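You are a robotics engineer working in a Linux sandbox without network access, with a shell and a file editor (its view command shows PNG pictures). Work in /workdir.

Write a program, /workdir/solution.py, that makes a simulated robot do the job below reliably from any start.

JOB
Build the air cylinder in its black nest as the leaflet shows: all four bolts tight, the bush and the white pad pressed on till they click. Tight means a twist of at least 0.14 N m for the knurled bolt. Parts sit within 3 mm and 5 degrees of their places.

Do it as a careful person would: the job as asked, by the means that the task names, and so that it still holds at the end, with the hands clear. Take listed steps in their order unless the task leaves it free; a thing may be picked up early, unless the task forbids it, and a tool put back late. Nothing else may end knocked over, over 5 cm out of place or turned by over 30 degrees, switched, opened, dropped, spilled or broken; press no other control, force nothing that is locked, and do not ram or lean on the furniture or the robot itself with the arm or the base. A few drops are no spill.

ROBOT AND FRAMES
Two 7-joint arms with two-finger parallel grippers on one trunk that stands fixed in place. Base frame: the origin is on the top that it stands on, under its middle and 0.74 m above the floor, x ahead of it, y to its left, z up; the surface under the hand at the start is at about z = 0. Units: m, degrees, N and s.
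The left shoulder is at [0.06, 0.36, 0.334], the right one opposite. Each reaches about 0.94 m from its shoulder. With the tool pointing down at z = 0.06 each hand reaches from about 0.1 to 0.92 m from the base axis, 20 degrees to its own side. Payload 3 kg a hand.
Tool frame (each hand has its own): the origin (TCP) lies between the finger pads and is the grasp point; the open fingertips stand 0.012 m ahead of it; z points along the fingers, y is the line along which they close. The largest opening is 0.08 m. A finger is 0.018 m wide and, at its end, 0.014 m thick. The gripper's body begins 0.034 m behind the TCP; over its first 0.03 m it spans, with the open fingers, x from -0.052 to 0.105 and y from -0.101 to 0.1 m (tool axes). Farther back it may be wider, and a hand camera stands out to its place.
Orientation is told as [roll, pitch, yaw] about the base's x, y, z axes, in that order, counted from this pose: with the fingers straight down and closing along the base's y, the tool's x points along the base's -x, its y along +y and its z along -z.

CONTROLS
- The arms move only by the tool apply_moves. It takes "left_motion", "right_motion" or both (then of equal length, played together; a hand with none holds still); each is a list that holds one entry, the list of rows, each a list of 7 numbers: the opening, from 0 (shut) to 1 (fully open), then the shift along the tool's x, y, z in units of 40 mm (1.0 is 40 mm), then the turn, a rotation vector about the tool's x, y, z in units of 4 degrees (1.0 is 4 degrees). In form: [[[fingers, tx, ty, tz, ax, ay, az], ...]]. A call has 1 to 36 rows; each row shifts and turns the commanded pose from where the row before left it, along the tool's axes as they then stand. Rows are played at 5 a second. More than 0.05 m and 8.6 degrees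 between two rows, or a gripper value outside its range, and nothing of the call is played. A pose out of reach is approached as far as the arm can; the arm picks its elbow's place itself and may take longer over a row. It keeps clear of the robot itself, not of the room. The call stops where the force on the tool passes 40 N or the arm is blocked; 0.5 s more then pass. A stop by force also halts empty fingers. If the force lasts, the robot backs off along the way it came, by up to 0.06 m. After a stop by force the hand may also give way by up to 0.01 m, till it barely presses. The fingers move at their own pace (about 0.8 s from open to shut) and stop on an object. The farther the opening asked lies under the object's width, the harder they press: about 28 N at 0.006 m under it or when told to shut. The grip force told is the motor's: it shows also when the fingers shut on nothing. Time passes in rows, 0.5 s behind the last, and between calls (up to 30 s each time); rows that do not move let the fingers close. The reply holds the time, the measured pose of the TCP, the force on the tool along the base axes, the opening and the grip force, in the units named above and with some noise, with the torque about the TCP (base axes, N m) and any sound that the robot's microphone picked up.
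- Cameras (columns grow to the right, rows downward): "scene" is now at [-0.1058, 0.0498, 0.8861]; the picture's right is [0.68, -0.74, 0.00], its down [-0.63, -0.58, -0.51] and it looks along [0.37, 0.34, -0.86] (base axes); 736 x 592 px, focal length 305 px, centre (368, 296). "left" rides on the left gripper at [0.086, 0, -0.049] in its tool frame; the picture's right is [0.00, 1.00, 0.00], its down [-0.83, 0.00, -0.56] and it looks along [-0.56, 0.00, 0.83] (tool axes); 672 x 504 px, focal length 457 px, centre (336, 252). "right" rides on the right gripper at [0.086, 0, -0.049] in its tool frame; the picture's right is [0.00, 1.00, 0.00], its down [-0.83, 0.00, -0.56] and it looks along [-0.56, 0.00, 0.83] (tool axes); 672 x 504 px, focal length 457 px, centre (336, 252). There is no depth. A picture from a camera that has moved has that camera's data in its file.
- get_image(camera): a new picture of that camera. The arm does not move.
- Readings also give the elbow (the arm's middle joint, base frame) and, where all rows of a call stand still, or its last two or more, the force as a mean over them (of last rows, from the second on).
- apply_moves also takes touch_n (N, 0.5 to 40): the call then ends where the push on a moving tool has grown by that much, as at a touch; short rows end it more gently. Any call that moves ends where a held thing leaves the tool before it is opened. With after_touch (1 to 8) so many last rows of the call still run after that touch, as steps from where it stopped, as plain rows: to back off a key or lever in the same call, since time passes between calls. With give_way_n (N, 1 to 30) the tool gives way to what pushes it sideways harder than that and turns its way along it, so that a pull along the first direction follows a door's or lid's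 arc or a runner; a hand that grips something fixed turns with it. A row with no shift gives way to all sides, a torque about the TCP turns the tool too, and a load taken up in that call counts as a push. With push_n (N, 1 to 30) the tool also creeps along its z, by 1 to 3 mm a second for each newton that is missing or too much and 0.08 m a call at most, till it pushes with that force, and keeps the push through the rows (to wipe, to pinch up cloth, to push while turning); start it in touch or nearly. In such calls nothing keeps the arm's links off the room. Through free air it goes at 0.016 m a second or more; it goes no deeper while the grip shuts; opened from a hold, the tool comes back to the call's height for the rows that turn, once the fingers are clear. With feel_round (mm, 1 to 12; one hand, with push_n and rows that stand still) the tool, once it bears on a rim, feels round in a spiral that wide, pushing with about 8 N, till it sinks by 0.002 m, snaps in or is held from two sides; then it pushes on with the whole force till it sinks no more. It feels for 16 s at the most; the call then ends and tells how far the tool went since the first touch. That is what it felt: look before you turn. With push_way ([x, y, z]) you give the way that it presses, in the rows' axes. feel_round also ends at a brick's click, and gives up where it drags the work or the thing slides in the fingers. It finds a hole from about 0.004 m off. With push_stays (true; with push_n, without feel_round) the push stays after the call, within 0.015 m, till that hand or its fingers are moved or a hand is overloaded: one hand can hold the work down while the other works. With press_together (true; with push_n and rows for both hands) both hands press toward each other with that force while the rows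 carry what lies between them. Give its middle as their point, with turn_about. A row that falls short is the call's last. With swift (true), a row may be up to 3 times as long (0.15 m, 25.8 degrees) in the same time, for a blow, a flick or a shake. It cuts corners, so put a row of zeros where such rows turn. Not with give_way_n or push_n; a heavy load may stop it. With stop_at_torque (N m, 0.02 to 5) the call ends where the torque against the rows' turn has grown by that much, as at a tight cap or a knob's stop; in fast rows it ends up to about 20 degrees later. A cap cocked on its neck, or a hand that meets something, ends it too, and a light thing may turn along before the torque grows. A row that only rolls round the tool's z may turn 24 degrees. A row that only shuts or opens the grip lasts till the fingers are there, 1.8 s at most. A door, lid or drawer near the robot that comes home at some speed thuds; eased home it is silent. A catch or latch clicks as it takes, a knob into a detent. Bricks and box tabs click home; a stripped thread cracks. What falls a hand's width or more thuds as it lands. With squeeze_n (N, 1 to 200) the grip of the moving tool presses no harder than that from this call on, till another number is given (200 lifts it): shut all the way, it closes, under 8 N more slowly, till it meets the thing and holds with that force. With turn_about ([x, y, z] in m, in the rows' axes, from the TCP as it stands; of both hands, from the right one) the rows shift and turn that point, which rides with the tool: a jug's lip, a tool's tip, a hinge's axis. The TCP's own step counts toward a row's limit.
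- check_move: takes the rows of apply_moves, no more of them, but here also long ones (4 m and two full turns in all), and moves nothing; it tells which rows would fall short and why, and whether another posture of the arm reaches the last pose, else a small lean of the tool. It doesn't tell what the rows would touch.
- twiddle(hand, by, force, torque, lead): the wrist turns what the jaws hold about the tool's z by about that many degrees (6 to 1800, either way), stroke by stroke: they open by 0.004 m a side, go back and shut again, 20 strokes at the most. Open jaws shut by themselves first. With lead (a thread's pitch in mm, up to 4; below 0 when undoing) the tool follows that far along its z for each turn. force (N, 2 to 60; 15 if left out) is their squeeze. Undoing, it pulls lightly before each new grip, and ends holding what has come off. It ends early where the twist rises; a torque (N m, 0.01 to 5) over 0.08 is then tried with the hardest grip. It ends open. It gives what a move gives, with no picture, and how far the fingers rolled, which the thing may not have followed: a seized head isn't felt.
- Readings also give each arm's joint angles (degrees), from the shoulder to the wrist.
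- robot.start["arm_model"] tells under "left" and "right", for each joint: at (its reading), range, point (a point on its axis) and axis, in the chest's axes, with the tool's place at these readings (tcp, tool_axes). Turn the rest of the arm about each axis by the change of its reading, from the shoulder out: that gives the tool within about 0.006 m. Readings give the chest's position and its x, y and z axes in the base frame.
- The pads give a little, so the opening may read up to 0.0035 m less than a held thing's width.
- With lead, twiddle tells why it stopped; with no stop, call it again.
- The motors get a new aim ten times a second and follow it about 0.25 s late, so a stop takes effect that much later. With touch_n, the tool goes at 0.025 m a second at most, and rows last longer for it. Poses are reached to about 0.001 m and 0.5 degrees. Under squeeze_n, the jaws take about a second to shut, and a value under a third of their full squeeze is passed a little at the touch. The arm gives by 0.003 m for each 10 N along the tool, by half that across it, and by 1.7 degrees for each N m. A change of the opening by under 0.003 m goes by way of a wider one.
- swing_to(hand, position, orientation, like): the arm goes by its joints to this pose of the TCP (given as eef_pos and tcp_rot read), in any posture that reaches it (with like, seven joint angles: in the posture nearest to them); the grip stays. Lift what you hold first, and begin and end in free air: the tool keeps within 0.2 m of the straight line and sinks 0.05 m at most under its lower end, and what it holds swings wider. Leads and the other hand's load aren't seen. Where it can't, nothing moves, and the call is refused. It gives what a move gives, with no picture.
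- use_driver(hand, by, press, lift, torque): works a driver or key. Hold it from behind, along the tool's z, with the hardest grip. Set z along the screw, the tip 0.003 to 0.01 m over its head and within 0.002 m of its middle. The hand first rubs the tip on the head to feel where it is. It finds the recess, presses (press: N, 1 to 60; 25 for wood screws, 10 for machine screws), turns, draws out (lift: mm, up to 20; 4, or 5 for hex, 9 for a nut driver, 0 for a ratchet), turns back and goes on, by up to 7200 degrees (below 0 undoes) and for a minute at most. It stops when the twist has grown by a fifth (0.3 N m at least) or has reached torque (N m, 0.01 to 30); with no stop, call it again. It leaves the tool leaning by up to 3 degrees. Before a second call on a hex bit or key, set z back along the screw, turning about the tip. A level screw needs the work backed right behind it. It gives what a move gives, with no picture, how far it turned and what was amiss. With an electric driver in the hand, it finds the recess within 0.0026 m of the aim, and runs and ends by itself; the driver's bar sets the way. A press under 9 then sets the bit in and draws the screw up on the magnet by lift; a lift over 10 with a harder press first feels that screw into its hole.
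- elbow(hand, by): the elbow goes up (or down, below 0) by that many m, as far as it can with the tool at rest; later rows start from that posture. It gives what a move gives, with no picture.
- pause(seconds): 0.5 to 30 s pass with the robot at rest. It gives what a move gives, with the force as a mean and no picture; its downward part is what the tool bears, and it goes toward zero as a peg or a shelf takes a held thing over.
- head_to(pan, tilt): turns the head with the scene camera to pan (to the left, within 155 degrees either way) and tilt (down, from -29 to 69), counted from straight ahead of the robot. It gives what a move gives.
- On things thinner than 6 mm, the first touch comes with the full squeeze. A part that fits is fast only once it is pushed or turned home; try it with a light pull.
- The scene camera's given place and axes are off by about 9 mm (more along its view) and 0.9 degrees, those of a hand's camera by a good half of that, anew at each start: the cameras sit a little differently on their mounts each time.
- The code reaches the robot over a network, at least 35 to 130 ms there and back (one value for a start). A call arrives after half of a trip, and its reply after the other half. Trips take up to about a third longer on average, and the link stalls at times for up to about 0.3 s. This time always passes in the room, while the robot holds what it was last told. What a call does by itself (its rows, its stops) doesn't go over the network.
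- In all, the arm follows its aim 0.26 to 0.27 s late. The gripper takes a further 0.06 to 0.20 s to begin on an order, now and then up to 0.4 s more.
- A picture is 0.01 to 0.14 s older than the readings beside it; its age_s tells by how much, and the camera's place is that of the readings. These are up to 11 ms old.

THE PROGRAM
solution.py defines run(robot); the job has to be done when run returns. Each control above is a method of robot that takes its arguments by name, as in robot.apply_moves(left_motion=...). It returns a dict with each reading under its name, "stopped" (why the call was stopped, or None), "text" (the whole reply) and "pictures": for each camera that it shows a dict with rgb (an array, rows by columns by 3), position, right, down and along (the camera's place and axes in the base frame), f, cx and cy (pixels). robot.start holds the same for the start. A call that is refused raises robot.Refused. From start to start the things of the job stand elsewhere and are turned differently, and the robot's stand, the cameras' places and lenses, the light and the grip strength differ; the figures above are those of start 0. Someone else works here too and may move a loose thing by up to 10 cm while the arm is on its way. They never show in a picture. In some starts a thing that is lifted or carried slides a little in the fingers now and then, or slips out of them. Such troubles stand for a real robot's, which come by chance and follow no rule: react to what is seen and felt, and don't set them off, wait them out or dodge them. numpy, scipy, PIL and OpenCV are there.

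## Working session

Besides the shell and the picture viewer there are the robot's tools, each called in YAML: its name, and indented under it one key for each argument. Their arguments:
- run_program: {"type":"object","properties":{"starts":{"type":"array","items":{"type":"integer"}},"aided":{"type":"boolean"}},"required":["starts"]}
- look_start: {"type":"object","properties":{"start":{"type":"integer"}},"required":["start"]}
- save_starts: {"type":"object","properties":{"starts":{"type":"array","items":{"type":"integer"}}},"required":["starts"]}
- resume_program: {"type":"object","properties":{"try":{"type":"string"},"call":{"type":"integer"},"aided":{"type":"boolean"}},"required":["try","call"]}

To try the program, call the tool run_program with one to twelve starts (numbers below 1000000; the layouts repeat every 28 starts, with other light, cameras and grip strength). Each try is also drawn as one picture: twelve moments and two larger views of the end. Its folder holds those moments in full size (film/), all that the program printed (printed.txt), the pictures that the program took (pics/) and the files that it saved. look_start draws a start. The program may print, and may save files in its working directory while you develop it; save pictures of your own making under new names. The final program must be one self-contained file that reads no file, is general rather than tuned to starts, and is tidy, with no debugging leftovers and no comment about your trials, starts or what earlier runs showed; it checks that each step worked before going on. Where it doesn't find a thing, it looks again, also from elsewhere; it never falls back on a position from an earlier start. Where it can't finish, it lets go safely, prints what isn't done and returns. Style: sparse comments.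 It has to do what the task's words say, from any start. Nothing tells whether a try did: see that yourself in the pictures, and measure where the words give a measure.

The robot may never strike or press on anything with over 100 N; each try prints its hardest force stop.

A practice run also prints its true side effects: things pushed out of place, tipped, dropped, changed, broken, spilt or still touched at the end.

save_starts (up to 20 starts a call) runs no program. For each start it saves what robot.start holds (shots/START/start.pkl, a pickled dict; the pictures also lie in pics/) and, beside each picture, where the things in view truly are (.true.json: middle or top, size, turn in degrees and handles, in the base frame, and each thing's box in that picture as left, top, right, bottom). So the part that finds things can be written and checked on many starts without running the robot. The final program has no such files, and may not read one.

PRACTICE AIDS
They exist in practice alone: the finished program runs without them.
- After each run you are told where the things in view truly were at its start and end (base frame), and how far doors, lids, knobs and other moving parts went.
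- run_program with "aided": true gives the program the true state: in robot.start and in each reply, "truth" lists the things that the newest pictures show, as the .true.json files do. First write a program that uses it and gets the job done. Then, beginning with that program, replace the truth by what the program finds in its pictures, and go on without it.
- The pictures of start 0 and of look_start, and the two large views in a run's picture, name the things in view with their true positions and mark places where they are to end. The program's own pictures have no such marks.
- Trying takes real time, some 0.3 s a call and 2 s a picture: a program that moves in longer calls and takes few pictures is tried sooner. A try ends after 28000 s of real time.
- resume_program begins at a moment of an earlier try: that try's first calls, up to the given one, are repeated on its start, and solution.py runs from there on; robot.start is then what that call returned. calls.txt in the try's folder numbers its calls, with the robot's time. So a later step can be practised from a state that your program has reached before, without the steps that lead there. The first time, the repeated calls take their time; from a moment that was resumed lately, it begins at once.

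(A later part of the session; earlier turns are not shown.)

```bash
cd /workdir; cat src/50_find.py src/60_plan.py
```

```text
# ---------------------------------------------------------------- finding things

# Each kind's colour, the height in mm at which its outline is sought, and the yaws to try.
LOOKS = {
    "leaflet": ("light", 3, np.arange(-10, 11)),
    "nest": ("dark", 7, np.arange(-90, 90, 6)),
    "rear head": ("blue", 23, np.arange(0, 90, 6)),
    "front head": ("light", 21, np.arange(0, 90, 6)),
    "bolt": ("dark", 121, [0]),
    "cushion ring": ("yellow", 9, [0]),
    "wiper ring": ("red", 8, [0]),
    "spring": ("green", 30, [0]),
    "bush": ("copper", 20, [0]),
    "magnet ring": ("dark", 8, [0]),
    "pad": ("light", 20, [0]),
    "barrel": ("light", 69, [0]),
    "piston": ("light", 13, [0]),
}
BOLT_FOOT = 6 * MM
CELL = 1.5 * MM


def unhidden(view, leaflets):
    """Pixels that show neither the robot nor a leaflet."""
    mask = view.open_pixels()
    for leaflet in leaflets:
        face = grid((0, 1.01), (-0.51, 0.52), 0.034)[..., [0, 1, 0]].reshape(-1, 3)
        face = leaflet.at + face * (LEAFLET_LEAN * LEAFLET_HEIGHT, LEAFLET_WIDTH, LEAFLET_HEIGHT) @ leaflet.axes.T
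        face = face[(face - view.eye) @ view.axes[:, 2] > 0.02]
        if len(face):
            cv2.fillConvexPoly(mask, cv2.convexHull(np.int32(view.project(face))), 0)
    return mask


def colour_share(views, name, points, leaflets=()):
    """The share of the views that have the colour at each point."""
    total, count = np.zeros((2, *points.shape[:-1]), np.float32)
    for view in views:
        pixels = view.project(points)
        shown = view.sample(unhidden(view, leaflets), pixels, cv2.INTER_NEAREST)
        total += shown * view.sample(view.colour(name), pixels)
        count += shown
    return total / np.maximum(count, min(len(views), 3) / 2 + 0.5)


def stencil(kind, yaw):
    """Weights that add up a colour inside the kind's outline and take it off around the outline."""
    shape = SHAPES[kind]
    reach = (int(shape.radius / CELL) + 5) * CELL
    points = grid((-reach, reach + CELL / 2), (-reach, reach + CELL / 2), CELL, LOOKS[kind][1] * MM) @ rz(yaw)
    face, outline = shape.holds(points), shape.bodies[0].holds(points, 0)
    around = ndimage.binary_dilation(outline, iterations=4) & ~outline
    return np.float32(face / face.sum() - around / around.sum())


def candidates(kind, views, xs, ys, leaflets=(), others=(), count=3, foot=0.0):
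    """Places within a range where a standing thing of that kind seems to be, as (merit, thing), best first."""
    colour, height, yaws = LOOKS[kind]
    points = grid(xs, ys, CELL, foot + height * MM)
    share = colour_share(views, colour, points, leaflets)
    response, best_yaw = np.zeros((2, *share.shape))
    for yaw in yaws:
        this = cv2.filter2D(share, -1, stencil(kind, yaw))
        best_yaw[this > response] = yaw
        response = np.maximum(response, this)
    for other in others:
        response[other.shape.bodies[0].holds(other.local(points) * (1, 1, 0), 5 * MM)] = 0
    found = []
    while len(found) < count and response.max() > 0.12:
        peak = np.unravel_index(response.argmax(), response.shape)
        turns = {"nest": (0, 180), "rear head": (0, 90, 180, 270)}.get(kind, (0,))
        guesses = [standing(kind, points[peak], best_yaw[peak] + turn, foot) for turn in turns]
        if kind == "rear head":
            port = MM * grid((-41, -31), (-4, 4.1), 1, 15)
            guesses = [max(guesses, key=lambda head: -colour_share(views, "wood", head.at + port @ head.axes.T).mean()
                           - colour_share(views, "blue", head.at + port @ head.axes.T).mean())]
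        doubts = level(3 * MM, (yaws[1] - yaws[0]) * 0.7 if len(yaws) > 1 else 0)
        thing, contrast = max((fit(guess, views, doubts, others) for guess in guesses), key=lambda pair: pair[1])
        found.append((response[peak] * contrast ** 2, thing))
        response[norm((points - thing.at)[..., :2]) < 1.5 * thing.shape.radius] = 0
    return sorted(found, key=lambda pair: -pair[0])


def is_gone(thing, view, others):
    """Whether the view shows bare wood where the thing should be."""
    reach = thing.shape.radius
    face = grid((-reach, reach), (-reach, reach), reach / 8, LOOKS[thing.kind][1] * MM)
    points = thing.at + face[thing.shape.holds(face)] @ thing.axes.T
    shown = view.shows(points)
    for other in others:
        shown[shown] = ~other.hides(points[shown], view.eye)
    return (shown.mean() > 0.7 and view.sample(view.colour("wood"), view.project(points[shown])).mean() > 0.7
            and fit(thing, [view], level(1.5 * MM), others)[1] < 0.22)


def table_edge(views):
    """How far to the left the table's wood is seen to go."""
    points = grid((0.1, 0.45), (0.4, 1.0), 2 * MM)
    wood = sum(view.sample(view.colour("wood") * view.open_pixels(), view.project(points)) > 0.8 for view in views)
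    rows = np.count_nonzero(wood, 0) > 20
    return points[0, np.argmin(np.append(rows, False)) - 1, 1] if rows[0] else 0.0


def clutter_heights(views, room):
    """For each cell of the table, how high things without a model may reach: up to where wood shows behind."""
    points = grid(*np.c_[FIELD_FROM, FIELD_TO][:2], VOXEL)
    woods = [np.uint8(view.colour("wood") > 0.5) * view.open_pixels() for view in views]
    woods = [cv2.erode(cv2.medianBlur(wood, 3), np.ones((5, 5))) for wood in woods]
    free = np.array([sum(view.sample(wood, view.project(points + z * UP), cv2.INTER_NEAREST)
                         for view, wood in zip(views, woods)) for z in np.arange(0, LEAFLET_HEIGHT, VOXEL)]) > 0
    heights = np.argmax(np.concatenate([free[:-2] & free[1:-1] & free[2:], np.ones_like(free[:1])]), 0) * VOXEL
    unseen = sum(view.sample(unhidden(view, room.leaflets), view.project(points), cv2.INTER_NEAREST)
                 * view.shows(points + 3 * VOXEL * UP) for view in views) < 2
    x, y = points[..., 0], points[..., 1]
    gap = replace(room, blocks=(*room.blocks, *ARM_FEET)).gap(points[..., None, :], 0)
    heights[unseen | (gap < 0.012) | (x < 0.03) | (y > room.left_wall - 0.04)] = 0
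    heights[(gap < 0.05) & ~ndimage.binary_opening(heights > 0, np.ones((2, 2)))] = 0
    for leaflet in room.leaflets:
        heights[unseen & (x > leaflet.at[0]) & (y < leaflet.at[1] - LEAFLET_WIDTH - 0.05)] = LEAFLET_HEIGHT
    return heights


def clutter_field(heights):
    """Distances to the clutter. Tall things are given more room, as leads may hang from them."""
    tall = ndimage.grey_dilation(ndimage.grey_opening(heights * (heights > 0.15), size=3), size=7)
    levels = np.arange(FIELD_FROM[2], FIELD_TO[2], VOXEL)
    taken = levels < np.maximum(heights, tall)[..., None]
    return np.float32((ndimage.distance_transform_edt(~taken) - 0.6) * VOXEL)


# ---------------------------------------------------------------- choosing grips and postures

# How far below its top, in mm, the fingertips take each part, and how wide it is there.
HOLDS = {"rear head": (12, 58), "cushion ring": (5, 26), "barrel": (22, 38), "piston": (24, 10),
         "magnet ring": (7.5, 28), "spring": (16, 21.5), "front head": (12, 58), "bush": (8, 24),
         "bolt": (14, 17.6), "wiper ring": (7.5, 20), "pad": (11, 22)}
PORT_HEIGHT, PORT_ROOM = 0.012, 0.007
FINGER_PLAY, STROKE_PLAY = 0.012, 0.005
FINGER_END = vec(0.009, 0.014, TIP)
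HOVER = 0.07
RELAY_COST, COST_LIMIT = 2.0, 30.0


@dataclass(eq=False)
class Grip:
    """A part as it sits in the tool frame, and how far the fingers are open around it."""
    held: Thing
    opening: float
    cost: float = 0.0

    def tool_for(self, thing, spin):
        axes = rz(spin) @ thing.axes @ self.held.axes.T
        return thing.middle - axes @ self.held.middle, axes

    @cached_property
    def approaches(self):
        """A low part may also stand to one side, for a finger to push it to the middle."""
        room = (FULL_OPENING - self.opening) / 2
        return [self] + [Grip(self.held.shifted(vec(0, aside, 0)), self.opening + 2 * abs(aside), self.cost + 2.5)
                         for aside in (room / 2, -room / 2, room, -room) if self.held.is_low and abs(aside) > 4 * MM]


def grip_at(part, tip, axes, cost):
    return Grip(part.in_tool(tip - TIP * axes[:, 2], axes), HOLDS[part.kind][1] * MM + FINGER_PLAY, cost)


@cache
def standing_grips(kind, depth):
    height, inset, found = SHAPES[kind].height, min(depth / 2, TIP), []
    turns = range(0, 360, 90) if kind == "rear head" else [0]
    offsets = [0] if kind == "bolt" else vec(0, 1, -1) * (0.012 if "head" in kind else 3.5 * MM)
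    for turn, pitch, offset in itertools.product(turns, range(-60, 61, 6), offsets):
        axes, over_port = tool_axes(turn, pitch), turn % 180 > 0
        corner = inset * np.cos(np.radians(pitch)) + 7.5 * MM * abs(np.sin(np.radians(pitch)))
        contact = max(min(height - depth + corner, height - 2.5 * MM), corner + 1.5 * MM)
        tip = PORT_HEIGHT * UP - PORT_ROOM * axes[:, 2] if over_port else contact * UP + inset * axes[:, 2]
        cost = 0.5 * over_port + 0.2 * bool(pitch) + abs(pitch) / 40 + bool(offset)
        found.append(grip_at(standing(kind, (0, 0)), tip + offset * rz(turn)[:, 0], axes, cost))
    return sorted(found, key=lambda grip: grip.cost)


def grips(part):
    """The ways to hold a part, the plainest first."""
    depth = HOLDS[part.kind][0] * MM
    if part.tilt < 20:
        return standing_grips(part.kind, depth)
    below_top = {"bolt": 7 * MM, "bush": 4 * MM, "piston": 0.06}.get(part.kind, min(depth, part.shape.height / 2))
    contact, found = part.top - below_top * part.axis, []
    for turn, pitch in itertools.product((0, 180), range(-54, 55, 6)):
        axes = tool_axes(part.yaw + turn, pitch)
        inset = (contact[2] - part.floor - 1.5 * MM - FINGER_END[0] * abs(axes[2, 0])) / -axes[2, 2]
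        found.append(grip_at(part, contact + min(inset, 5 * MM) * axes[:, 2], axes, abs(pitch) / 80))
    return sorted(found, key=lambda grip: grip.cost)


def fingertip_holds(part):
    """The ways to bear on a low part with a corner of the shut fingers."""
    spot = vec(part.middle[:2], 2 * part.middle[2] - part.floor)
    for pitch, roll in itertools.product(range(-42, 43, 12), (8, -8, 16, -16, 22, -22)):
        axes = tool_axes(0, pitch) @ turned(vec(roll, 0, 0))
        yield Grip(part.in_tool(spot + axes @ (FINGER_END * np.sign(axes[2])), axes), 0, abs(roll) / 20)


@dataclass(eq=False)
class Site:
    """Where a part is taken or put: the heights that the hand may come down from, the better first,
    the work that the fingers may come close to, and how far the part is to be turned either way or drawn along."""
    thing: Thing
    rises: tuple
    work: tuple = ()
    spins: tuple = ()
    sweep: float = 0.0
    slide: tuple = (0.0, 0.0, 0.0)


@dataclass
class Stance:
    """A tool pose at a site, reached straight down from a posture that lies higher by the rise."""
    hand: str
    grip: Grip
    site: Site
    at: np.ndarray
    axes: np.ndarray
    rise: float
    posture: np.ndarray
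    cost: float

    def gap(self, thing):
        """How near the arm comes to a thing."""
        balls = hand_balls(self.hand, self.grip.opening)
        links = arm_balls(self.hand, lowered(self.hand, self.posture[None], self.rise)[-1, 0])
        centres, radii = np.vstack([placed(balls, self.at, self.axes), links]), np.r_[balls[:, 3], ARM_R]
        return (block_gaps(thing.blocks(), np.linspace(centres, centres + self.site.slide, 9)).min(-1) - radii).min()


def followed(hand, q, ats, axes):
    """The postures that an arm goes through as its tool follows some poses."""
    passed = []
    for at, goal in zip(ats, axes):
        for _ in range(2):
            J, (p, R) = jacobian(hand, q), tool_pose(hand, q)
            error = np.c_[at - p, np.cross(R, goal, axis=-2).sum(-1) / 2]
            q = q + np.degrees(J.swapaxes(1, 2) @ np.linalg.solve(J @ J.swapaxes(1, 2) + 1e-5 * np.eye(6),
                                                                  error[..., None]))[..., 0]
        passed.append(q)
    return np.array(passed)


def lowered(hand, q, drop):
    at, axes = tool_pose(hand, q[0])
    return followed(hand, q, between(at, at - drop * UP, 0.025), itertools.repeat(axes))


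def strain(q):
    """A cost that grows near the joints' limits and away from the plain elbow-up posture."""
    room = np.minimum(q - np.maximum(Q_MIN, (-180, -180, -180, 34, -180, -180, -360)), Q_MAX - q)
    room = (room * (1, 1, 1, 1.6, 1, 1, 0.7)).min(-1)
    cost = 3 * np.clip(1 - room / 20, 0, 1) ** 2 + np.abs(q[..., 2]) / 90 + np.abs(q[..., 4]) / 150
    return np.where(room > 4, cost + 1.5 * (q[..., 5] < 5), np.inf)


def crowding(gap, enough):
    return np.where(gap >= 0, 2 * np.clip(1 - gap / enough, 0, 1) ** 2, np.inf)


def cramp(hand, room, grip, site, ats, axes):
    """The cost of the hand's nearness to other things, for each row of poses."""
    balls = hand_balls(hand, grip.opening)
    centres = placed(balls, ats, axes)
    close = np.min([centres[..., 2], *np.moveaxis(block_gaps(site.work, centres), -1, 0)], (0, 2)) - balls[:, 3]
    gap = np.minimum(room.gap(centres, balls[:, 3]).min(1), close[:, balls[:, 2] < -0.035].min(1))
    blocked = close.min(1) < MM * bool(site.sweep)
    if grip.opening and abs(grip.held.middle[1]) > 3 * MM:
        pushed = site.thing.middle * (1, 1, 0) - grip.held.middle[1] * axes[:, 0, :, 1]
        blocked |= block_gaps([*room.blocks, *site.work], pushed).min(-1) < HOLDS[site.thing.kind][1] * MM / 2
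    return np.where(blocked, np.inf, crowding(gap - 3 * MM, 0.015))


def best_stance(hand, room, grip, site, limit=COST_LIMIT):
    """The cheapest stance with that grip; None if none is under the limit."""
    spins = site.spins or np.arange(0, 360, site.thing.symmetry or 7.5)
    middle = int(np.ceil(site.sweep / 13 + norm(site.slide) / 0.02))
    shares = np.linspace(-1, 1, 2 * middle + 1)
    ats, axes = grip.tool_for(site.thing, np.add.outer(spins, shares * site.sweep))
    if limit <= grip.cost or axes[0, 0, 2, 2] > -0.4:
        return None
    ats, best = ats + np.outer(np.maximum(shares, 0), site.slide), None
    cramps = cramp(hand, room, grip, site, ats, axes)
    for (extra, rise), k in itertools.product(enumerate(site.rises), np.argsort(cramps)):
        cost, pose = grip.cost + cramps[k] + 1.5 * extra, (ats[k, middle], axes[k, middle])
        q = postures(hand, pose[0] + rise * UP, pose[1], 3.0) if cost < limit else np.zeros((0, 7))
        q = q[cost + strain(q) + 0.2 < limit]
        if not len(q):
            continue
        passed = lowered(hand, q, rise)
        costs = cost + np.abs(np.diff(passed, axis=0)).max((0, 2)) / 20
        swept = [followed(hand, passed[-1], ats[k, middle::way], axes[k, middle::way])[-1] for way in (1, -1) if middle]
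        passed = np.array([passed[0], passed[len(passed) // 2], passed[-1], *swept])
        costs += strain(passed).max(0) * (2 if site.sweep else 1)
        passed, costs = passed[:, costs < limit], costs[costs < limit]
        if len(costs):
            costs += crowding(room.spare(hand, passed).min(0), 0.025)
            if costs.min() < limit:
                limit = costs.min()
                best = Stance(hand, grip, site, *pose, rise, passed[0, costs.argmin()], limit)
    return best


@dataclass
class Move:
    """One carry of a part, or without a put, a draw along the table. Its cost includes what has to follow."""
    take: Stance
    put: Stance = None
    cost: float = 0.0


class Planner:
    """Plans the moves of one part, in the rooms that the two arms have."""

    def __init__(self, rooms, work):
        self.rooms, self.work, self.known = rooms, work, {}

    def site(self, thing):
        near = block_gaps(self.work, thing.middle * (1, 1, 0)) < 0
        clear = max([0, *np.array(self.work)[near, 6] - thing.floor]) + 0.015
        low = HOVER if thing.kind == "bolt" else HOLDS[thing.kind][0] * MM + 0.018
        return Site(thing, sorted({max(HOVER, clear), max(low, clear)}, reverse=True), self.work)

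    def stance(self, hand, grip, site, limit):
        stance, tried = self.known.get((hand, grip, site.thing), (None, 0))
        if not stance and limit > tried:
            stance = best_stance(hand, self.rooms[hand], grip, site, limit)
            self.known[hand, grip, site.thing] = stance, limit
        return stance if stance and stance.cost < limit else None

    def lift(self, hand, grip, site, limit):
        best = None
        for approach in grip.approaches:
            best = self.stance(hand, approach, site, best.cost if best else limit) or best
        return best

    def lifts(self, part, limit):
        """The ways to take a part, as (grip, stance)."""
        site = self.site(part)
        for grip, hand in itertools.product(grips(part), HANDS):
            if take := self.lift(hand, grip, site, limit):
                limit = min(limit, take.cost + 3) if part.tilt < 20 else limit
                yield grip, take

    def is_handy(self, part, limit):
        site = self.site(part)
        return any(self.stance(hand, grip, site, limit) for grip in grips(part) if grip.cost < 1 for hand in HANDS)

    def direct(self, part, goal, limit=COST_LIMIT):
        best, site = None, self.site(part)
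        for grip, hand in itertools.product(grips(part), HANDS):
            put = self.stance(hand, grip, goal, limit - grip.cost)
            if take := put and self.lift(hand, grip, site, limit - put.cost):
                limit = take.cost + put.cost
                best = Move(take, put, limit)
        return best

    def relay(self, part, spots, goal=None, limit=COST_LIMIT):
        """To the one of the free spots from which the goal is reached best."""
        lifts, best = sorted(self.lifts(part, limit - RELAY_COST), key=lambda lift: lift[1].cost), None
        for spot in spots if lifts else ():
            cost, site = RELAY_COST + spot.tilt % 90 / 6, self.site(spot)
            if goal and part.tilt < 20:
                onward = self.direct(spot, goal, limit - cost - lifts[0][1].cost)
                cost += onward.cost if onward else np.inf
            for grip, take in lifts:
                if put := self.stance(take.hand, grip, site, limit - cost - take.cost):
                    limit = cost + take.cost + put.cost
                    best = Move(take, put, limit)
        return best

    def slides(self, part):
        """Short ways along the table to where a part can be taken."""
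        floor = replace(self.rooms["left"], blocks=(*self.rooms["left"].blocks, *self.work, *ARM_FEET))
        slides = [length * rz(angle)[0] for length in (0.1, 0.06, 0.03) for angle in range(0, 360, 20)]
        gaps = [floor.gap(np.linspace(0, slide, 9)[:, None] + vec(part.middle[:2], MM), 0) for slide in slides]
        for gap, slide in sorted(zip(gaps, slides), key=lambda pair: 0.2 * norm(pair[1]) - min(pair[0][-1], 0.07)):
            if gap.min() >= min(gap[0], part.shape.radius + 5 * MM) and self.is_handy(part.shifted(slide), 6):
                yield slide

    def draw(self, part, slide):
        best, site = None, replace(self.site(part), spins=range(0, 360, 15), slide=slide)
        for hold, hand in itertools.product(fingertip_holds(part), HANDS):
            best = best_stance(hand, self.rooms[hand], hold, site, best.cost if best else 8) or best
        return best and Move(best)


def turning_stance(rooms, site, heading, depth, sweeps):
    """The stance for the longest strokes on a bolt that lies in that heading from the rod."""
    best, limit = None, COST_LIMIT
    for sweep, grip, hand in itertools.product(sweeps, standing_grips("bolt", depth), HANDS):
        spins = [heading + side + aside for side in (0, 180) for aside in range(sweep - 50, 51 - sweep, 10)]
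        grip = Grip(grip.held, grip.opening - FINGER_PLAY + STROKE_PLAY, 4 * grip.cost + 100 / sweep)
        if stance := best_stance(hand, rooms[hand], grip, replace(site, spins=spins, sweep=sweep), limit):
            best, limit = stance, stance.cost
    return best


def free_spots(room, part, ys):
    """Some places on the table, well apart, with room for a part and the hand.

    A part that has fallen over is turned a quarter back there; a low one may be left to tip the rest of the way."""
    points = grid((0.16, 0.47), ys, 0.01).reshape(-1, 1, 3)
    gap = replace(room, blocks=(*room.blocks, *ARM_FEET)).gap(points + 5 * MM * UP, part.shape.radius)
    merit = np.minimum(gap, 0.04) + 0.5 * np.minimum(room.gap(points + 0.1 * UP, 0), 0.13)
    merit[gap < 0.015] = 0
    spots = []
    while len(spots) < 10 and merit.max() > 0:
        spots.append(points[merit.argmax(), 0])
        merit[norm(points[:, 0] - spots[-1]) < 0.07] = 0
    tilts = 90 * (part.tilt > 135) + (vec(0, 10, 18) if part.is_low and part.tilt > 20 else vec(0))
    poses = [resting(part.kind, spot, 0, tilt) for tilt in tilts for spot in spots]
    return [pose.moved(vec(0, 0, 0, yaw * UP)) for pose in poses for yaw in range(0, pose.symmetry or 1, 30)]
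```

```bash
cd /workdir; cat src/70_arm.py; cat dev/hook.py dev/mk.sh dev/sub.py
```

```text
# ---------------------------------------------------------------- driving an arm

class Arm:
    """One arm with its gripper and camera. The readings are shared with the other arm."""

    def __init__(self, robot, hand, readings):
        self.robot, self.hand, self.readings = robot, hand, readings
        self.opening, self.held, self.held_width, self.clicked = FULL_OPENING, None, 0.0, False
        self.aim, self.aim_axes, self.clear_height = self.at, self.axes, 0.0
        self.lens, self.bias = np.zeros(6), []

    @property
    def q(self):
        return vec(self.readings[self.hand + "_joint angles"])

    @property
    def at(self):
        return vec(self.readings[self.hand + "_eef_pos"])

    @property
    def axes(self):
        return Rotation.from_euler("xyz", self.readings[self.hand + "_tcp_rot"], degrees=True).as_matrix() @ DOWN

    @property
    def width(self):
        return self.readings[self.hand + "_width"]

    @property
    def load(self):
        return self.held.carried(self.at, self.axes)

    def balls(self):
        return np.c_[arm_balls(self.hand, self.q), ARM_R]

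    def call(self, control, **arguments):
        reply = getattr(self.robot, control)(**arguments)
        self.readings.update(reply)
        self.clicked |= any(sound in str(reply.get("heard")) for sound in ("snap", "click"))
        if reply["stopped"] or "push_n" in arguments:
            self.aim = self.at
            if not {"touch_n", "push_n"} & arguments.keys() or norm(turn_of(self.axes.T @ self.aim_axes)) > 1.5:
                self.aim_axes = self.axes
        if self.held and self.width < self.held_width - 3.5 * MM:
            self.aim, self.aim_axes = self.at, self.axes
            raise Dropped(f"the {self.held.kind} has left the fingers")
        return reply

    def play(self, rows, **options):
        """Rows of an opening, a shift and a turn. Tells whether they ran to their end."""
        rows = np.array(rows) / vec(FULL_OPENING, [0.04] * 3, [4] * 3)
        return not self.call("apply_moves", **{self.hand + "_motion": [rows.tolist()]}, **options)["stopped"]

    def go(self, at, axes=None, speed=0.1, **options):
        """Straight to a pose; tells whether the way was free."""
        axes = self.aim_axes if axes is None else axes
        shift, turn = (at - self.aim) @ self.aim_axes, turn_of(self.aim_axes.T @ axes)
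        count = min(int(max(norm(shift) / speed * 5, norm(turn) / 6)) + 1, 36)
        self.aim, self.aim_axes = at, axes
        return self.play([vec(self.opening, shift @ turned(turn * k / count) / count, turn / count)
                          for k in range(count)], **options)

    def rise(self, **options):
        """Back up to where the last swing ended."""
        return self.aim[2] >= self.clear_height or self.go(vec(self.aim[:2], self.clear_height), **options)

    def push(self, force, seconds=1.0, **options):
        way = (-UP @ self.aim_axes).tolist()
        self.play([vec(self.opening, np.zeros(6))] * int(5 * seconds), push_n=force, push_way=way, **options)

    def grip(self, opening):
        if min(opening, FULL_OPENING) != self.opening:
            self.opening = min(opening, FULL_OPENING)
            self.play([vec(self.opening, np.zeros(6))] * 2)

    def stroke(self, about, sweep, pace, torque, count=1):
        """Turns what stands between the fingers clockwise about an upright line, from one side of the present
        pose to the other. Tells how far, and whether the twist reached that torque."""
        at, axes, rows = self.aim, self.aim_axes, []
        for opening, angle in (self.opening, -sweep), (0, 2 * sweep), (self.opening, -sweep):
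            steps = int(np.ceil(abs(angle) / (pace if angle > 0 else max(pace, 8))))
            rows += [vec(rows[-1][0], np.zeros(6)), vec(opening, np.zeros(6))] if rows else []
            rows += [vec(opening, -axes[2] * angle / steps * 0.005 * MM, -axes[2] * angle / steps)] * steps
        pivot = ((about - at) * (1, 1, 0) @ axes).tolist()
        if self.play(rows * count, turn_about=pivot, stop_at_torque=torque, swift=pace > 8):
            return 2 * sweep * count, False
        angle = sweep - turn_of(self.axes @ axes.T)[2]
        self.play([vec(self.opening, np.zeros(6))] * 2)
        self.go(at, axes)
        return angle, True

    def swing(self, goal, room):
        """By a clear path of short joint moves to a posture. It plans anew where the arm strays from the path."""
        fingers = [[0, side * (self.width / 2 + 9 * MM), z, 14 * MM] for side in (1, -1) for z in (0, -0.02)]
        balls = np.vstack([PALM * vec(SIDE[self.hand], 1), fingers] + ([self.held.balls()[::2]] if self.held else []))

        def spare(q, margin):
            centres = placed(balls, *tool_pose(self.hand, q))
            gap = np.minimum(room.gap(centres, balls[:, 3]), (centres[..., 2] - balls[:, 3]).min(-1))
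            return np.minimum(room.spare(self.hand, q), (gap - margin) * 0.015 / margin)

        self.clear_height = 0.0
        for last in (False, False, True):
            path = (find_path(self.hand, self.q, goal, partial(spare, margin=0.035), 0)
                    or find_path(self.hand, self.q, goal, partial(spare, margin=0.022), 200)
                    or find_path(self.hand, self.q, goal, partial(spare, margin=0.012), 900))
            if not path:
                raise Trouble(f"the {self.hand} arm finds no clear way")
            steps = []
            for start, node in zip([self.q, *path], path):
                elbow = link_frames(self.hand, between(start, node, 3))[0][:, 3]
                count = int(max(norm(np.diff(elbow, axis=0)).sum() / 0.07, np.abs(node - start).max() / 45)) + 1
                steps += list(np.linspace(start, node, count + 1)[1:])
            if all(self.stride(q) < 0.02 or last for q in steps):
                break
        self.clear_height = self.aim[2]

    def stride(self, q, halvings=2):
        """To a posture nearby; tells how far the links end from it.

        What the robot refuses is done in halves, and at last in a straight line."""
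        at, axes = tool_pose(self.hand, q)
        angles = Rotation.from_matrix(axes @ DOWN).as_euler("xyz", degrees=True)
        try:
            if not self.call("swing_to", hand=self.hand, position=at.tolist(), orientation=angles.tolist(),
                             like=q.tolist())["stopped"]:
                self.aim, self.aim_axes = at, axes
        except self.robot.Refused:
            for half in ((self.q + q) / 2, q) if halvings else ():
                self.stride(half, halvings - 1)
            if not halvings:
                self.go(at, axes)
        if norm(self.at - at) > 0.012:
            self.aim, self.aim_axes = self.at, self.axes
            raise Trouble(f"the {self.hand} arm was stopped on its way")
        return norm(arm_balls(self.hand, self.q) - arm_balls(self.hand, q))[np.nonzero(BALL_LINK > 2)].max()

    def picture(self, others):
        self.call("pause", seconds=0.5)
        picture = self.robot.get_image(camera=self.hand)["pictures"][self.hand]
        self.bias.append(picture["position"] - self.at - self.axes @ CAMERA_AT)
        picture = dict(picture, position=picture["position"] - np.median(self.bias, 0))
        return View(picture, self.lens, self.width, np.vstack([others, self.balls()[:len(BALL_R)]]))




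# ======== development hooks
import pickle, time, traceback, sys, os
np.set_printoptions(suppress=True, precision=1, linewidth=200)
_log = open('log.txt', 'w'); _rec = open('rec.pkl', 'wb'); _N = [0]; _V = [0]; _last = {}
def LOG(*a): print(*a, file=_log, flush=True)
def REC(*a): pickle.dump(a, _rec); _rec.flush()
def _t(t): return (t.kind, t.at.copy(), t.axes.copy())
def _s(t): return f'{t.kind} {t.at*1000} yaw {t.yaw:.1f} lean {np.degrees(t.axis[:2])}'
class Proxy:
    def __init__(s, r): s.r = r; s.start = r.start; s.Refused = r.Refused
    def __getattr__(s, name):
        def f(**k):
            _N[0] += 1
            try: rep = getattr(s.r, name)(**k)
            except s.r.Refused as e: LOG(_N[0], name, 'REFUSED', e, k.get('like') and np.round(k['like'])); raise
            h = k.get('hand') or k.get('camera') or ('left' if 'left_motion' in k else 'right' if 'right_motion' in k else None)
            if name == 'get_image': _last['truth'] = rep.get('truth'); return rep
            if not h: return rep
            std = ('stop', 'stopped', 'text', 'clock', 'pictures', 'truth', 'chest', 'head pan', 'left', 'right')
            extra = {a: b for a, b in rep.items() if not a.startswith(std)}
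            q = np.array(rep[h + '_joint angles']); rows = k.pop(h + '_motion', None)
            arg = f"dq {np.abs(q - k['like']).max():.0f}" if name == 'swing_to' else str({a: np.round(np.float64(b), 2).tolist() for a, b in k.items() if a != 'hand'})[1:-1]
            if rows: r = np.array(rows[0]); arg += f' o{r[-1,0]*80:.0f} d{r[:,1:4].sum(0)*40} r{r[:,4:].sum(0)*4}'
            LOG(f"  {_N[0]} {rep['clock']:.0f}s {name[:5]} {h[0]} {arg} -> {np.array(rep[h+'_eef_pos'])*1000} {np.array(rep[h+'_tcp_rot'])} F{np.array(rep[h+'_force'])} T{np.array(rep[h+'_ft_torque'])*100} w{rep[h+'_width']*1000:.1f} q{q.round().astype(int)}", (rep['stopped'] or '')[:110], extra or '')
            return rep
        return f
_view0 = View.__init__
def _view(s, picture, lens, opening, balls):
    _view0(s, picture, lens, opening, balls); s.id = _N[0]
    REC('view', s.id, dict(picture, rgb=cv2.imencode('.png', s.rgb)[1]), lens.copy(), opening, balls, _last.get('truth'))
View.__init__ = _view
_fit0 = fit
def fit(thing, views, doubts, others=(), **k):
    r = _fit0(thing, views, doubts, others, **k)
    if len(views) < 5 and thing.kind != 'pads':
        REC('fit', _t(thing), [v.id for v in views], doubts, [_t(o) for o in others], _t(r[0]), r[1], sys._getframe(1).f_code.co_name)
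        tr = [t for t in _last.get('truth') or [] if t['name'].endswith(thing.kind)]
        tr = min(tr, key=lambda t: norm(t['centre'] - r[0].middle)) if tr else None
        LOG('fit', sys._getframe(1).f_code.co_name, [v.id for v in views], _s(r[0]), 'moved', (r[0].at - thing.at) * 1000, f'c {r[1]:.2f}', f"TRUE {np.array(tr['centre'])*1000} z{tr['foot_top_z']} yaw {tr['yaw']} tilt {tr['tilt']}" if tr else '')
    return r
def _trace(name):
    f0 = getattr(Job, name)
    def f(s, *a, **k):
        LOG('>>', name, *[_s(x) if isinstance(x, Thing) else f'stance {x.site.thing.kind} {x.hand} rise {x.rise*1000:.0f} {x.at*1000} {Rotation.from_matrix(x.axes @ DOWN).as_euler("xyz", degrees=True)} q{x.posture.round()} cost {x.cost:.1f} held {x.grip.held.middle*1000}' if isinstance(x, Stance) else x.name if isinstance(x, Step) else x if isinstance(x, str) else '' for x in a])
        try: return f0(s, *a, **k)
        except Trouble as e: LOG('!! TROUBLE in', name, e); raise
    setattr(Job, name, f)
for _n in ('take', 'put', 'set_down', 'tighten', 'search', 'press', 'run_down', 'draw', 'hook'):
    if hasattr(Job, _n): _trace(_n)
def _dump(job):
    b = job.base
    return dict(base=(b.left_wall, b.front_wall, [_t(l) for l in b.leaflets], np.float16(b.clutter)), lists={k: [_t(t) for t in getattr(job, k)] for k in ('fixtures', 'loose', 'lost')}, built={k: _t(t) for k, t in job.built.items()},
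                arms={h: (a.lens, a.bias, a.opening) for h, a in job.arms.items()}, calls=_N[0])
_do0, _survey0, _run0 = Job.do, Job.survey, run
def _do(s, step):
    k = STEPS.index(step)
    if k < _last.get('from', 0): return
    pickle.dump(_dump(s), open(f'state{k}.pkl', 'wb')); LOG(f'==== step {k} {step.kind} after call {_N[0]} real {time.time() - _last["t0"]:.0f} cpu {time.process_time():.0f}')
    if k > UNTIL: raise SystemExit
    return _do0(s, step)
def _survey(s):
    if not RESUME:
        _survey0(s); REC('lens', {h: a.lens for h, a in s.arms.items()}); LOG('lens', *[a.lens * [1e3, 1e3, 1e3, 10, 10, 10] for a in s.arms.values()]); return
    d = pickle.load(open(f'/workdir/runs/{RESUME[0]}/state{RESUME[1]}.pkl', 'rb')); _last['from'] = RESUME[1]; _N[0] = d['calls']
    b = d['base']; s.base = Room(b[0], b[1], tuple(Thing(*l) for l in b[2]), clutter=np.float32(b[3])); s.built = {k: Thing(*t) for k, t in d['built'].items()}
    for k, l in d['lists'].items(): setattr(s, k, [Thing(*t) for t in l])
    for h, a in s.arms.items(): a.lens, a.bias, a.opening = d['arms'][h]
Job.do, Job.survey = _do, _survey
def run(robot):
    _last['t0'] = time.time()
    try: _run0(Proxy(robot))
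    except SystemExit: pass
    except Exception: LOG(traceback.format_exc()); print(traceback.format_exc()[-300:])
    LOG('END real', time.time() - _last['t0'])

_go0 = Arm.go
def _go(s, at, axes=None, **k):
    r = _go0(s, at, axes, **k)
    LOG('    err', (s.at - at) * 1000, turn_of(s.axes @ s.aim_axes.T), *(['foot', s.load.at * 1000] if s.held else []))
    return r
Arm.go = _go
#!/bin/bash
# mk.sh [until] [resume_dir step] ; mk.sh final
cd /workdir
if [ "$1" = final ]; then cat src/*.py > solution.py; else
{ cat src/*.py dev/hook.py; echo "UNTIL = ${1:-99}"; if [ -n "$2" ]; then echo "RESUME = ('$2', $3)"; else echo "RESUME = None"; fi; [ -n "$4" ] && cat $4; } > solution.py; fi
python -m pyflakes solution.py 2>/dev/null | grep -v -E "redefinition|os'"; python -m py_compile solution.py
def sub(p,*pairs):
    p='/workdir/'+p; s=open(p).read()
    for a,b in zip(pairs[::2],pairs[1::2]):
        assert a in s,a
        s=s.replace(a,b)
    open(p,'w').write(s)
def cut(p,a,b,new):
    p='/workdir/'+p; s=open(p).read(); i=s.index(a); j=s.index(b,i) if b else len(s)
    open(p,'w').write(s[:i]+new+s[j:])
```

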